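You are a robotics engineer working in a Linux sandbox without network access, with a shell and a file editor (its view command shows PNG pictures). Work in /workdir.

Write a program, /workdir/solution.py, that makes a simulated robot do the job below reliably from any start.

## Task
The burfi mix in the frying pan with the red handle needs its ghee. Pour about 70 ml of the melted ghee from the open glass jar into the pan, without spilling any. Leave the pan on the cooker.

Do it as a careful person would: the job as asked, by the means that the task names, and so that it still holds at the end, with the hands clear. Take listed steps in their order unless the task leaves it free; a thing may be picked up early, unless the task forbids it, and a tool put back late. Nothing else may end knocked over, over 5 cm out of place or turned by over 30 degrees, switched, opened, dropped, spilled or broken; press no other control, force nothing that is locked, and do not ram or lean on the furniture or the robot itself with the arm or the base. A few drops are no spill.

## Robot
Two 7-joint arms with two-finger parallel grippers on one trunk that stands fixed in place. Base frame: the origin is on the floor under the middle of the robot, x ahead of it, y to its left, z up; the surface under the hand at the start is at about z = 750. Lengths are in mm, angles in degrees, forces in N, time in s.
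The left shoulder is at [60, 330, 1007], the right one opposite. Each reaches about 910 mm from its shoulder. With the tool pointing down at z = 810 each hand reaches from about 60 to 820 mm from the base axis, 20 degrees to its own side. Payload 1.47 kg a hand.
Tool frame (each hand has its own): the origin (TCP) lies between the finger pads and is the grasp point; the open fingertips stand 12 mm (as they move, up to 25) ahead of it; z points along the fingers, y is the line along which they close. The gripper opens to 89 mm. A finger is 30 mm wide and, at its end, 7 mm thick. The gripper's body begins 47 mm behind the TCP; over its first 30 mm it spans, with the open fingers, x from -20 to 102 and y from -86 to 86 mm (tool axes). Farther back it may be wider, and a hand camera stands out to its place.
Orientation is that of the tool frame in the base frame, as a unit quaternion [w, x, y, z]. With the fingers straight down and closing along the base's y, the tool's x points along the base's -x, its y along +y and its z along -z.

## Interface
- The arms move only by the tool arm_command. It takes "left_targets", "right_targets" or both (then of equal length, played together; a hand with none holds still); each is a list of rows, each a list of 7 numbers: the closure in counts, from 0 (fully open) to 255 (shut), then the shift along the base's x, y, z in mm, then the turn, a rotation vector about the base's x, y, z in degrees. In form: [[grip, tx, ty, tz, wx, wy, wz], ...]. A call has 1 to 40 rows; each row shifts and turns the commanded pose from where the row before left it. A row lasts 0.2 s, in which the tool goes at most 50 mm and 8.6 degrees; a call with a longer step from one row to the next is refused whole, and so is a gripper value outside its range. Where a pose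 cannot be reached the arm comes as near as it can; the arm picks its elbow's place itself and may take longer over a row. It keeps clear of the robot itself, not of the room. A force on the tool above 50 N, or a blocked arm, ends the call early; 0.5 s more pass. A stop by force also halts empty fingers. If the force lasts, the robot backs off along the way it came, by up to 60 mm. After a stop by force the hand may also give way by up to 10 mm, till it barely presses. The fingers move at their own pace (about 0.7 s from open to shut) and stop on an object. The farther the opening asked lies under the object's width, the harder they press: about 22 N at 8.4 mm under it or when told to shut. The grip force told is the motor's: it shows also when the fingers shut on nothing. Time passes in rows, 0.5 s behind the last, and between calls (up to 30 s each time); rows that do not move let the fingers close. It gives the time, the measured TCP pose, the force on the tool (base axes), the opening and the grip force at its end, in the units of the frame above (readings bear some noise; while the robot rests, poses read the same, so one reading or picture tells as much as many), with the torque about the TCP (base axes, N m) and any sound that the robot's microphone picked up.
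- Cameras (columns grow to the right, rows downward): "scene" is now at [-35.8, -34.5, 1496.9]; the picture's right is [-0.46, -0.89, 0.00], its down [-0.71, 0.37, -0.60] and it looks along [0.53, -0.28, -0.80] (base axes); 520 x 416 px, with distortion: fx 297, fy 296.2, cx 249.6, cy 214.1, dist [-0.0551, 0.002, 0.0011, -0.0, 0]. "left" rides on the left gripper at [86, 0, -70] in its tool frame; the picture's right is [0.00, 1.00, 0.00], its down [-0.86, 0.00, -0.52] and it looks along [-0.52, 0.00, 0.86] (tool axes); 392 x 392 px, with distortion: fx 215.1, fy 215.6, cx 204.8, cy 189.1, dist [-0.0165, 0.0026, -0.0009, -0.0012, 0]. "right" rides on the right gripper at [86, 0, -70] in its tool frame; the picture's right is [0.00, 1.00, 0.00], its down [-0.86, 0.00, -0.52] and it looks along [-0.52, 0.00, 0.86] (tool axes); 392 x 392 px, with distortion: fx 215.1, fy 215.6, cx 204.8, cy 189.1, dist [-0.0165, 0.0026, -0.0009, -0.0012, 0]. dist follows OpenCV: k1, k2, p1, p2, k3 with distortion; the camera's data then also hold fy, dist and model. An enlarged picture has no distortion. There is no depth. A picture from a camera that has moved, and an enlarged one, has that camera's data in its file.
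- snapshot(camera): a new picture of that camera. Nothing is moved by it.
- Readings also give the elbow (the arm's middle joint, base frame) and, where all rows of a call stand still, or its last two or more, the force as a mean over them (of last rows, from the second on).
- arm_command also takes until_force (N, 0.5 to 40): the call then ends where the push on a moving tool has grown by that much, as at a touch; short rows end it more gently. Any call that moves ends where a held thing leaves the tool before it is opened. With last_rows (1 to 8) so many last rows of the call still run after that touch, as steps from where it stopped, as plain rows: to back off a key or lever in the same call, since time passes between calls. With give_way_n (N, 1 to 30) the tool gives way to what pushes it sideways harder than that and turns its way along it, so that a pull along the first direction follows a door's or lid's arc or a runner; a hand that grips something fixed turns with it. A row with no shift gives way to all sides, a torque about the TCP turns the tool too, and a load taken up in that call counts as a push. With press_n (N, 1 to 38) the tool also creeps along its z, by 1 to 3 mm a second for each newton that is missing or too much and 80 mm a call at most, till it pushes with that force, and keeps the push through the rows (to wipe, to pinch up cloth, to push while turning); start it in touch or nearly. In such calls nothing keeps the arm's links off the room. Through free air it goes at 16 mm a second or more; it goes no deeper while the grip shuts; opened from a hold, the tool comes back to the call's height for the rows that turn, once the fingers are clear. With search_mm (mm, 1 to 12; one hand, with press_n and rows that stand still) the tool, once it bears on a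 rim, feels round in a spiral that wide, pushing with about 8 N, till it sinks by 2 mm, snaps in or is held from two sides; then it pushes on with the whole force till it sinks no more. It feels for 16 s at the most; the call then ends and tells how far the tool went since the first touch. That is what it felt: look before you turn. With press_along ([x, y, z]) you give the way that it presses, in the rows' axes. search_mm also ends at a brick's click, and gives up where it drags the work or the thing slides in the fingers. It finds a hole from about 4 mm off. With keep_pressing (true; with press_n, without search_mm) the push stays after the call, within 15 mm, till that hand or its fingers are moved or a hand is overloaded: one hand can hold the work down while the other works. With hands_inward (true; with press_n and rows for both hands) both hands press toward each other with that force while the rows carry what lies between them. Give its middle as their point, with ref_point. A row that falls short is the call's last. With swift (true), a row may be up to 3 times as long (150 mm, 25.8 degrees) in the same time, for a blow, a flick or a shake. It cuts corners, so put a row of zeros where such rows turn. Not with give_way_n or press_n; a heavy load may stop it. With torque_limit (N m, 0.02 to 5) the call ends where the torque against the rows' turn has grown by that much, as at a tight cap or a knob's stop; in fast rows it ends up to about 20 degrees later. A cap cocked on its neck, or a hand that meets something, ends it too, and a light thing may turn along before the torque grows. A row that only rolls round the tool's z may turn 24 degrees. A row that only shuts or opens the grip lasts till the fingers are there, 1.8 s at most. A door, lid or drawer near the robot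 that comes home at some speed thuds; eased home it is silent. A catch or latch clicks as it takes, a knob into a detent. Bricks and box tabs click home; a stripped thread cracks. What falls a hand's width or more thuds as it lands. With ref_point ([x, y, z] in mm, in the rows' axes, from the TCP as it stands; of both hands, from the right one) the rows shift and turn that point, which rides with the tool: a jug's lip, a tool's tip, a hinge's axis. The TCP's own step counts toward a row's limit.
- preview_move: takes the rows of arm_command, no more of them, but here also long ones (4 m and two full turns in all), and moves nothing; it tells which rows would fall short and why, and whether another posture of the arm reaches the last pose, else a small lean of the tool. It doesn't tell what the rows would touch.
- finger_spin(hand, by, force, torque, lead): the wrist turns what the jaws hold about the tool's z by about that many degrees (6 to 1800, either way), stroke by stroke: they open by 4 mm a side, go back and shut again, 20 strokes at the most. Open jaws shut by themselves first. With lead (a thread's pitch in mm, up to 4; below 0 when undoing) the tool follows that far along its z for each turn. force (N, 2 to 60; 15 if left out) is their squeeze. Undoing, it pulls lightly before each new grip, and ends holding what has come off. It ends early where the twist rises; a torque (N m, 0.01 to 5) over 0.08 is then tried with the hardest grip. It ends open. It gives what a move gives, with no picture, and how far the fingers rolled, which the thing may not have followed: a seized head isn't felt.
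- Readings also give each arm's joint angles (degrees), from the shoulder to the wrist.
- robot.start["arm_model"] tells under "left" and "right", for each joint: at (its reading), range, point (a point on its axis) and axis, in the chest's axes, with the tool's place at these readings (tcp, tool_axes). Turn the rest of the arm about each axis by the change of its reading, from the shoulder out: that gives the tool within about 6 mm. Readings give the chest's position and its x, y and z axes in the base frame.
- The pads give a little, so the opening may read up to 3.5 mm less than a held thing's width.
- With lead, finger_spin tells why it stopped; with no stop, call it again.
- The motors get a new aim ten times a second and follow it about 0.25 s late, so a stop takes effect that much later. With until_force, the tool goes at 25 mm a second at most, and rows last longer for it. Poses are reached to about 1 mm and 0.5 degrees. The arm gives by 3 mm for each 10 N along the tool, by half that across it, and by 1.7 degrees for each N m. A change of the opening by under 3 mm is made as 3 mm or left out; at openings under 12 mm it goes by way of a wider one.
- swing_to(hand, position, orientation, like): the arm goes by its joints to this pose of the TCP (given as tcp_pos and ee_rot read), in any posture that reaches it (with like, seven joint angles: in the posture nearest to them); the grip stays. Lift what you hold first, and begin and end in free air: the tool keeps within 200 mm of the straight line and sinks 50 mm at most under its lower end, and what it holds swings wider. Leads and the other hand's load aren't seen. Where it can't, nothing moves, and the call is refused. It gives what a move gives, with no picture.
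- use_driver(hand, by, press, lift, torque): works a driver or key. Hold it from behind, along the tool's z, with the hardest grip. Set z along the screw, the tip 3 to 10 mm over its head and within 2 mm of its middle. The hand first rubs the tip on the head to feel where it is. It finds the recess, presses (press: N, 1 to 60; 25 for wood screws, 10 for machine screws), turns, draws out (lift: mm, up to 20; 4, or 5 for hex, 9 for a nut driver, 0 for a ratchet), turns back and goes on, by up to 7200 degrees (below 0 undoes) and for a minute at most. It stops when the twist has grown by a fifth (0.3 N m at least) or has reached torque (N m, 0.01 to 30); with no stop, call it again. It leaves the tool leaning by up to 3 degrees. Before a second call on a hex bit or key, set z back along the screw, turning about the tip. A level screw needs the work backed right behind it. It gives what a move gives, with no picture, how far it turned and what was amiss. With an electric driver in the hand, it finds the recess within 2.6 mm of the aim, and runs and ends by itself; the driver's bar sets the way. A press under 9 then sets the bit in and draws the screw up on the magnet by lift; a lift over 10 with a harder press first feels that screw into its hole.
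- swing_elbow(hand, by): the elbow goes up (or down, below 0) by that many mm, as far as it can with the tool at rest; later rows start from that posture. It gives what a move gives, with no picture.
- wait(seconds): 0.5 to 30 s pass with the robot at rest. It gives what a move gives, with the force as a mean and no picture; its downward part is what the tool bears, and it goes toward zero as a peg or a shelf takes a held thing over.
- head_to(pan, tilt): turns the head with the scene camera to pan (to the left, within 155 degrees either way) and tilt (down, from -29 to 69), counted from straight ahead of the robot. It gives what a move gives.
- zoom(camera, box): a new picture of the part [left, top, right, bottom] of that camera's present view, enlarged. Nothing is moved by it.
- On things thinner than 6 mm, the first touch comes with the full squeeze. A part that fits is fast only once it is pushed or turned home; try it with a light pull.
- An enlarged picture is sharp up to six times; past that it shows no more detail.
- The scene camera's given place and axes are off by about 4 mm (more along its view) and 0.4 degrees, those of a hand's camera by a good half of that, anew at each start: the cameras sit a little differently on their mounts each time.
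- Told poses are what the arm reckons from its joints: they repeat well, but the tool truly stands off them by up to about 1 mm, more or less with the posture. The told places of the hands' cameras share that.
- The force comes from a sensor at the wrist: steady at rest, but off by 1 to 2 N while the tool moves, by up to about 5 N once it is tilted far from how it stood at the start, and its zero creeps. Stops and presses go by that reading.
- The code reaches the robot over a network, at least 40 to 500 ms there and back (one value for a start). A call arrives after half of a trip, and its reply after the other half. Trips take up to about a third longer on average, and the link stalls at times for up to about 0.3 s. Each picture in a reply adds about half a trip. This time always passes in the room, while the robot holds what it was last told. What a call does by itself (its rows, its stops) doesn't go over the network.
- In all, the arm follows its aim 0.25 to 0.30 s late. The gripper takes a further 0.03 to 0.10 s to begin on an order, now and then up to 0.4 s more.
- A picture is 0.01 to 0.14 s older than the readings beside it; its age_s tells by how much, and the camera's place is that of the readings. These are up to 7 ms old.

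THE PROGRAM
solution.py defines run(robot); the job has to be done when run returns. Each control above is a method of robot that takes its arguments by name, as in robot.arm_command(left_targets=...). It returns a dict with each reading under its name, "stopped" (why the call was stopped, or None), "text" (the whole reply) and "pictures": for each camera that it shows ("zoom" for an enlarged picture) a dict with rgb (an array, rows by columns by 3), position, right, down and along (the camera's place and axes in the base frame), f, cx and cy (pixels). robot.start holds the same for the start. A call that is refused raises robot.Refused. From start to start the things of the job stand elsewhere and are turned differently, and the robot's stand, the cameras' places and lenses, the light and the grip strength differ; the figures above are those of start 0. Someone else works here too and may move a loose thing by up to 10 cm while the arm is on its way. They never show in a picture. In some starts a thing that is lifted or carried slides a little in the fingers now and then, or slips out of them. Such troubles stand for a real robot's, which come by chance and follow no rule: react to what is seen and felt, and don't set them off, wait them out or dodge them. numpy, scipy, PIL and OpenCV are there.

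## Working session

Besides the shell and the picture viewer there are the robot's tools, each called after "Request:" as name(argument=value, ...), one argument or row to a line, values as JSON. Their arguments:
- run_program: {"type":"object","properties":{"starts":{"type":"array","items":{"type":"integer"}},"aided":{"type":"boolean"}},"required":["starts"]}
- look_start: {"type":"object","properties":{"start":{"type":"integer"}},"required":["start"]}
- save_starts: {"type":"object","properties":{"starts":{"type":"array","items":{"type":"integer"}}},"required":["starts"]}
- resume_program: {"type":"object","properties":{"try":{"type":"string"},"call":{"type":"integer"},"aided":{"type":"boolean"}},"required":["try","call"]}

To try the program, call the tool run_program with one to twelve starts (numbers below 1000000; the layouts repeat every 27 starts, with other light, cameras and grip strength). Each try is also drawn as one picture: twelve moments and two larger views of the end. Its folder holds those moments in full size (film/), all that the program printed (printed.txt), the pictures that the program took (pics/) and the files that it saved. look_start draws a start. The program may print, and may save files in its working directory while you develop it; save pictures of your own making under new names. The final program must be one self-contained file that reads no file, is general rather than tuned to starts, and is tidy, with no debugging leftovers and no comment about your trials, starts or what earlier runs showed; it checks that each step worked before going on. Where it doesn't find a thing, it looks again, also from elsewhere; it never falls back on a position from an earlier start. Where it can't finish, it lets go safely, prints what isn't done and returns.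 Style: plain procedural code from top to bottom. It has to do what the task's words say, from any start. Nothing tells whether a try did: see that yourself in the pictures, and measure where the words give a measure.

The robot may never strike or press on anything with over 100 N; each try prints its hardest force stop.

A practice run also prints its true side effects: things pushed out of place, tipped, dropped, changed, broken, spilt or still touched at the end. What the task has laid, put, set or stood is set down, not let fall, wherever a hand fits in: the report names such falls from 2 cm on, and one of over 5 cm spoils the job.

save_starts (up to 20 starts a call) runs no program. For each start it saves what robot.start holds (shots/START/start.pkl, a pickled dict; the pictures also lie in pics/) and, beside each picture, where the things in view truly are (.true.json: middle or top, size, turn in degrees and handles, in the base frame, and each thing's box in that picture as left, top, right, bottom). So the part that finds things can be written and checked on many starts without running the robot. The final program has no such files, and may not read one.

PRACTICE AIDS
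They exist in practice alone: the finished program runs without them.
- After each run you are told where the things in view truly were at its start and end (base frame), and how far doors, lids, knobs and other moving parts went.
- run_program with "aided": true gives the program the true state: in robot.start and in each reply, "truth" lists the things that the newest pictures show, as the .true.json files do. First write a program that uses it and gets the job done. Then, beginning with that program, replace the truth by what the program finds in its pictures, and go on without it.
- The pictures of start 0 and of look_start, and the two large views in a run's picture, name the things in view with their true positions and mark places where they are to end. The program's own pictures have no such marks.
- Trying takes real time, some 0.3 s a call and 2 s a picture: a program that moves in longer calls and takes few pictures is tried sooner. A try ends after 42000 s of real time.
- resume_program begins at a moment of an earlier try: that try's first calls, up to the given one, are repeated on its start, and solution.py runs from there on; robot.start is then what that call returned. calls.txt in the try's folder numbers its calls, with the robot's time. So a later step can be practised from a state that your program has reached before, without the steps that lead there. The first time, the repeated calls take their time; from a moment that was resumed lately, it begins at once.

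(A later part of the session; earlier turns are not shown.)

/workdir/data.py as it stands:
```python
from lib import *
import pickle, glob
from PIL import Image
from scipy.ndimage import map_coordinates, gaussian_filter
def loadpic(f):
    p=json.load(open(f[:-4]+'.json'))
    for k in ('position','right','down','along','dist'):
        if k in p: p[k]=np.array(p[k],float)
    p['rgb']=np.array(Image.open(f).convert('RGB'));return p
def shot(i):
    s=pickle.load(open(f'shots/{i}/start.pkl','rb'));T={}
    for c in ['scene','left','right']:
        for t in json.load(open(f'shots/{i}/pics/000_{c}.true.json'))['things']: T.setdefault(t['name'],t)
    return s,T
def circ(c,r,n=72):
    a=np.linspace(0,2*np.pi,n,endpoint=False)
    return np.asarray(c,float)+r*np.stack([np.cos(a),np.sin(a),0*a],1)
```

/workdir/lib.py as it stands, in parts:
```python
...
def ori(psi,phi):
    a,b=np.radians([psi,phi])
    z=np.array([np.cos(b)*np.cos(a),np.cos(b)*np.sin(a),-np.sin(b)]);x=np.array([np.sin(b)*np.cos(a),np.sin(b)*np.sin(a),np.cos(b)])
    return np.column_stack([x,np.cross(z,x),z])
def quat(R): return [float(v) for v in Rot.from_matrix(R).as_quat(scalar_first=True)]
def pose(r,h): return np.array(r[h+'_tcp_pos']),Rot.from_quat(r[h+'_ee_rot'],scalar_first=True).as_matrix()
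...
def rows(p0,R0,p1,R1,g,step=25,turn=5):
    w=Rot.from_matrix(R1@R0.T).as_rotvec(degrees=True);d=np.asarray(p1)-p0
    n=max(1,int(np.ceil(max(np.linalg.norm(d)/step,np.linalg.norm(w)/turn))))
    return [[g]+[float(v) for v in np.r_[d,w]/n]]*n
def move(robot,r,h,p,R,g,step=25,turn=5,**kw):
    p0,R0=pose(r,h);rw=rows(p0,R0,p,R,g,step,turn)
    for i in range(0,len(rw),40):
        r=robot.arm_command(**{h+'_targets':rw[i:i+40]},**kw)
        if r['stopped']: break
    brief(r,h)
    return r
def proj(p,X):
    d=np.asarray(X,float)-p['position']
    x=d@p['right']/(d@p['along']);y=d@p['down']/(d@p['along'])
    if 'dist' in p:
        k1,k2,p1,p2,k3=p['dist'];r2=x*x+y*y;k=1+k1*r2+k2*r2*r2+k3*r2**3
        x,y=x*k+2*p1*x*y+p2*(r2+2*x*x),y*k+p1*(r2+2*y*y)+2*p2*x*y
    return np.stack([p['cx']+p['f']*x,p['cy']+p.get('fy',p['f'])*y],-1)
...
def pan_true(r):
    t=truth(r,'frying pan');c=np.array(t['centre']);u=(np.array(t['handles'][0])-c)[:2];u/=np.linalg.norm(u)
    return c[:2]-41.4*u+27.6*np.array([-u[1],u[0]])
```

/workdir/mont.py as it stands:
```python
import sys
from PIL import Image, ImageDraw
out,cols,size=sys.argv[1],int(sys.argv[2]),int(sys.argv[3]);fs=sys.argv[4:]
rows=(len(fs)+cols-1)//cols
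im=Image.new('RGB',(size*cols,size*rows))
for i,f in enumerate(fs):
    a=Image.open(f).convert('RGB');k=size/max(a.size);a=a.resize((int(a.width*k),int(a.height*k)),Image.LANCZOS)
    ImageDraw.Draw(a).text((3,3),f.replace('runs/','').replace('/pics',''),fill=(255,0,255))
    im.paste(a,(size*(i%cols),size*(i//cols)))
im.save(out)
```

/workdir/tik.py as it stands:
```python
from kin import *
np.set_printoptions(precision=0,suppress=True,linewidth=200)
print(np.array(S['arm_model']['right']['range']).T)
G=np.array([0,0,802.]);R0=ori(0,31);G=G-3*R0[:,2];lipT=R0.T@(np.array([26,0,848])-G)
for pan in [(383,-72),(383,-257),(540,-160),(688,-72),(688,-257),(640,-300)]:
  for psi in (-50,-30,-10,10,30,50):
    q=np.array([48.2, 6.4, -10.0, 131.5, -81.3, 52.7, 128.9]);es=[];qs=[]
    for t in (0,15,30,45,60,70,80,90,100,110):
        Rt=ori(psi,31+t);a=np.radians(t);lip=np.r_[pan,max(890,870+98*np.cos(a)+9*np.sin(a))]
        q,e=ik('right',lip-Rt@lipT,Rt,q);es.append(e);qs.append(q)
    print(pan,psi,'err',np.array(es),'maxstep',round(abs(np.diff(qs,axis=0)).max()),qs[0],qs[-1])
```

```bash
cd /workdir && sed -i 's/for psi in (-50,-30,-10,10,30,50)/for psi in (-50,-65,-80)/; s/for pan in .*:/for pan in [(383,-72),(454,-169),(540,-160),(627,-218),(688,-72),(660,-110),(688,-257)]:/' tik.py && python3 tik.py; python3 - <<'EOF'
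import sys;sys.path.insert(0,'/workdir')
import os;os.chdir('/workdir')
from data import *
for i in (25,26):
    s,T=shot(i);P=pan_true({'truth':list(T.values())});H=np.array(T['frying pan']['handles'][0])[:2]-P
    print(i,'jar',T['ghee jar']['centre'][:2],'pan',P.round(),'h',round(np.degrees(np.arctan2(H[1],H[0]))),list(T))
EOF
python3 mont.py pics/m1.png 3 520 shots/{25,26,0,11,14,24}/pics/000_scene.png
```

```text
[[-175. -116. -175.   -3. -175.  -95. -175.]
 [ 175.  118.  175.  181.  175.  178.  175.]]
(383, -72) -50 err [0. 0. 0. 0. 0. 0. 0. 0. 0. 0.] maxstep 16 [ 65.  13.   4. 121. -49.  87. 141.] [ 46.   5. -28. 127.  50.  80.  45.]
(383, -72) -65 err [0. 0. 0. 0. 0. 0. 0. 0. 0. 0.] maxstep 14 [ 65.  21.   1. 108. -41.  96. 144.] [ 47.  -3. -28. 136.  56.  67.  52.]
(383, -72) -80 err [0. 0. 0. 0. 0. 0. 0. 0. 0. 0.] maxstep 15 [ 62.  30.  -1.  95. -33. 105. 147.] [ 51. -10. -28. 144.  63.  52.  59.]
(454, -169) -50 err [0. 0. 0. 0. 0. 0. 0. 0. 0. 0.] maxstep 17 [ 56.   4.  -3. 133. -59.  76. 137.] [ 35.  16. -33. 114.  45.  93.  36.]
(454, -169) -65 err [0. 0. 0. 0. 0. 0. 0. 0. 0. 0.] maxstep 16 [ 56.  13.  -4. 120. -49.  85. 139.] [ 33.   8. -31. 123.  50.  82.  44.]
(454, -169) -80 err [0. 0. 0. 0. 0. 0. 0. 0. 0. 0.] maxstep 14 [ 54.  23.  -6. 107. -41.  94. 141.] [ 34.   0. -30. 132.  56.  69.  51.]
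(540, -160) -50 err [0. 0. 0. 0. 0. 0. 0. 0. 0. 0.] maxstep 18 [ 52.  14.  -7. 120. -63.  71. 131.] [10. 29. -8. 92. 42. 96. 43.]
(540, -160) -65 err [0. 0. 0. 0. 0. 0. 0. 0. 0. 0.] maxstep 17 [ 51.  24.  -7. 106. -52.  82. 132.] [  8.  22.  -5. 103.  48.  84.  49.]
(540, -160) -80 err [0. 0. 0. 0. 0. 0. 0. 0. 0. 0.] maxstep 15 [ 49.  34.  -7.  89. -43.  94. 134.] [  7.  15.  -4. 114.  56.  71.  55.]
(627, -218) -50 err [0. 0. 0. 0. 0. 0. 0. 0. 0. 0.] maxstep 19 [ 43.  20. -12. 114. -68.  61. 125.] [ -6.  49.   7.  59.  33. 106.  50.]
(627, -218) -65 err [0. 0. 0. 0. 0. 0. 0. 0. 0. 0.] maxstep 16 [ 42.  29. -11.  99. -56.  75. 125.] [-10.  39.  10.  77.  38.  91.  55.]
(627, -218) -80 err [0. 0. 0. 0. 0. 0. 0. 0. 0. 0.] maxstep 15 [ 40.  41.  -9.  80. -47.  89. 126.] [-13.  31.  13.  91.  44.  76.  60.]
(688, -72) -50 err [ 0.  0.  0.  0.  0.  0.  0.  0. 12. 24.] maxstep 20 [ 45.  44.  -5.  75. -58.  75. 115.] [  0.  75.  51.  23.   0. 104.  75.]
(688, -72) -65 err [0. 0. 0. 0. 0. 0. 0. 0. 0. 0.] maxstep 10 [ 44.  64.  -3.  41. -53.  96. 111.] [-6. 65. 41. 45. 14. 86. 80.]
(688, -72) -80 err [40. 32. 21.  7.  0.  0.  0.  0.  0.  0.] maxstep 21 [ 51.  79. -56.  23.  -2. 103. 104.] [ 6. 46.  7. 68. 49. 73. 73.]
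(660, -110) -50 err [0. 0. 0. 0. 0. 0. 0. 0. 0. 0.] maxstep 23 [ 46.  35.  -7.  90. -60.  71. 120.] [  0.  70.  28.  26.  20. 109.  69.]
(660, -110) -65 err [0. 0. 0. 0. 0. 0. 0. 0. 0. 0.] maxstep 12 [ 44.  48.  -5.  68. -52.  87. 119.] [-10.  51.  30.  64.  27.  83.  71.]
(660, -110) -80 err [5. 0. 0. 0. 0. 0. 0. 0. 0. 0.] maxstep 15 [ 49.  77. -46.  23. -11. 107. 105.] [ 17.  39. -15.  79.  62.  80.  63.]
(688, -257) -50 err [ 0.  0.  0.  0.  0.  0.  0.  0.  3. 23.] maxstep 30 [ 37.  26. -14. 106. -69.  55. 121.] [-14.  74.  46.  23.   1. 116.  64.]
(688, -257) -65 err [0. 0. 0. 0. 0. 0. 0. 0. 0. 0.] maxstep 15 [ 36.  35. -11.  91. -57.  70. 120.] [-15.  61.  21.  43.  27. 102.  65.]
(688, -257) -80 err [0. 0. 0. 0. 0. 0. 0. 0. 0. 0.] maxstep 13 [ 33.  48.  -9.  68. -49.  88. 119.] [-22.  47.  25.  69.  32.  81.  68.]
25 jar [338.0, 76.0] pan [ 688. -165.] h -166 ['ghee jar', 'frying pan', 'minus key', 'heat key', 'power key', 'plus key', 'ghee jar lid', 'mixer jar lid', 'wooden paddle']
26 jar [419.0, 68.0] pan [ 501. -160.] h -34 ['ghee jar', 'frying pan', 'heat key', 'power key', 'plus key', 'minus key', 'ghee jar lid', 'mixer jar lid', 'speed knob', 'wooden paddle', 'induction cooker']
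```

View /workdir/pics/m1.png

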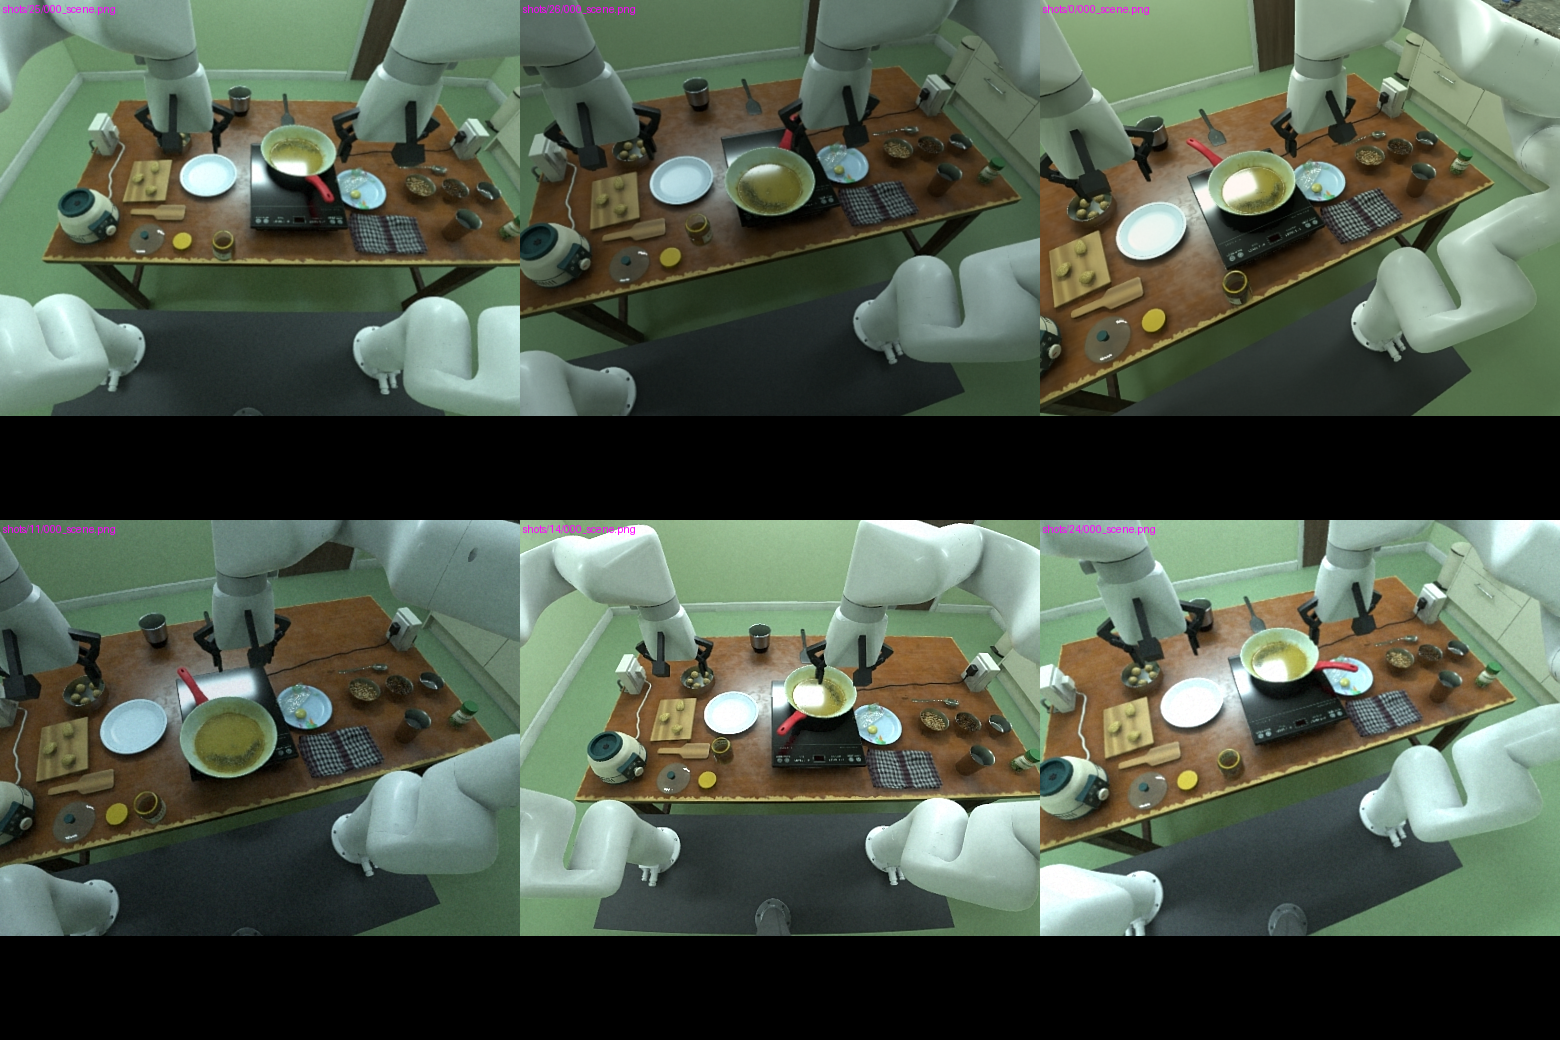

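```bash
cd /workdir && cat > t4.py <<'EOF'
import pickle
LOG=[]
def brief(r,h='right'): pass
def keep(tag,r,p=None):
    LOG.append((tag,{k:v for k,v in r.items() if k not in('pictures','arm_model')},p))
def shoot(robot,tag,cam,X=None,halves=()):
    r=robot.snapshot(camera=cam);p=r['pictures'][cam];keep(tag+'_raw',r,p)
    for half in halves:
        u,v=proj(p,X);h=half*p['f']/((np.array(X)-p['position'])@p['along'])
        H,W=p['rgb'].shape[:2]
        z=robot.zoom(camera=cam,box=[int(max(0,u-h*W/H)),int(max(0,v-h)),int(min(W,u+h*W/H)),int(min(H,v+h))])
        keep(tag+'_%d'%half,z,z['pictures']['zoom'])
    return r
def weigh(robot,tag):
    r=robot.wait(seconds=1);keep(tag,r);return r
def jar(r,old):
    t=[t for t in r['truth'] if t['name']=='ghee jar']
    if not t: return old
    J=np.array(t[0]['centre'],float)
    if old is not None and np.linalg.norm((J-old)[:2])>4: print('jar moved',r['clock'],old,J)
    return J
def run(robot):
    try: go(robot)
    finally: pickle.dump(LOG,open('log.pkl','wb'))
def go(robot):
    r=robot.start;keep('start',r)
    J=jar(r,None);P=pan_true(r)
    psi,phi=-35,31
    r=move(robot,r,'left',np.array([330,520,1150]),pose(r,'left')[1],0,step=45)
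    r=shoot(robot,'scene','scene',[300,70,833],[185]);J=jar(r,J)
    R=ori(psi,phi);G=lambda:np.array([J[0],J[1],802])-3*R[:,2]
    r=robot.swing_to(hand='right',position=[350,-100,1050],orientation=quat(ori(-30,50)),like=[65,10,0,130,-50,65,140])
    for k in range(3):
        r=move(robot,r,'right',G()-70*R[:,2]+[0,0,90],R,0,step=40)
        J0=J;r=shoot(robot,'hover','right',[J[0],J[1],833],[55]);J=jar(r,J)
        if np.linalg.norm(J-J0)>4: continue
        r=move(robot,r,'right',G()-70*R[:,2],R,0,step=30)
        r=shoot(robot,'pre','right',[J[0],J[1],833],[50]);J=jar(r,J)
        if np.linalg.norm(J-J0)<4: break
    r=move(robot,r,'right',G(),R,0,step=15)
    r=shoot(robot,'open','right',[J[0],J[1],833],[36]);J=jar(r,J)
    r=weigh(robot,'w0')
    r=robot.arm_command(right_targets=[[255,0,0,0,0,0,0]]*2)
    r=move(robot,r,'right',G()+[0,0,170],R,255,step=20)
    if r['stopped']: print(r['clock'],r['stopped'])
    r=weigh(robot,'w1')
    def inhand(tag):
        p,Rt=pose(r,'right');return shoot(robot,tag,'right',p+3*Rt[:,2]+[0,0,31],[36])
    r=inhand('lifted')
    R2=ori(-65,31)
    r=move(robot,r,'right',np.r_[P-[12,-24],975],R2,255,step=30)
    if r['stopped']: print(r['clock'],r['stopped'])
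    r=shoot(robot,'scene2','scene')
    if np.linalg.norm(pan_true(r)-P)>4: print('pan moved',P,pan_true(r))
    r=inhand('above')
    r=move(robot,r,'right',np.r_[P-[12,-24],923],R2,255,step=20)
    r=inhand('low')
    pv=robot.preview_move(right_targets=rows(*pose(r,'right'),np.r_[P-[12,-24],923],ori(-65,140),255,turn=12)+[[255,400,0,0,0,0,0]]);keep('preview',pv)
    r=move(robot,r,'right',np.r_[P-[12,-24],975],R2,255,step=30)
    r=move(robot,r,'right',G()+[0,0,170],R,255,step=30)
    if r['stopped']: print(r['clock'],r['stopped'])
    r=inhand('back')
    r=move(robot,r,'right',G()+[0,0,15],R,255,step=25)
    assert np.linalg.norm(pose(r,'right')[0]-G())<20
    r=weigh(robot,'w2')
    r=move(robot,r,'right',G()+[0,0,-5],R,255,step=3,until_force=3);keep('touch',r)
    r=robot.arm_command(right_targets=[[0,0,0,0,0,0,0]]*2)
    r=weigh(robot,'w3')
    r=move(robot,r,'right',G()-70*R[:,2],R,0,step=20)
    w={t:s['right_mean force'][2] for t,s,_ in LOG if t in('w0','w1','w2','w3')}
    print('W %.2f %.2f'%(w['w0']-w['w1'],w['w3']-w['w2']),r['clock'])
EOF
cat lib.py t4.py > solution.py
```

```text
(no output)
```

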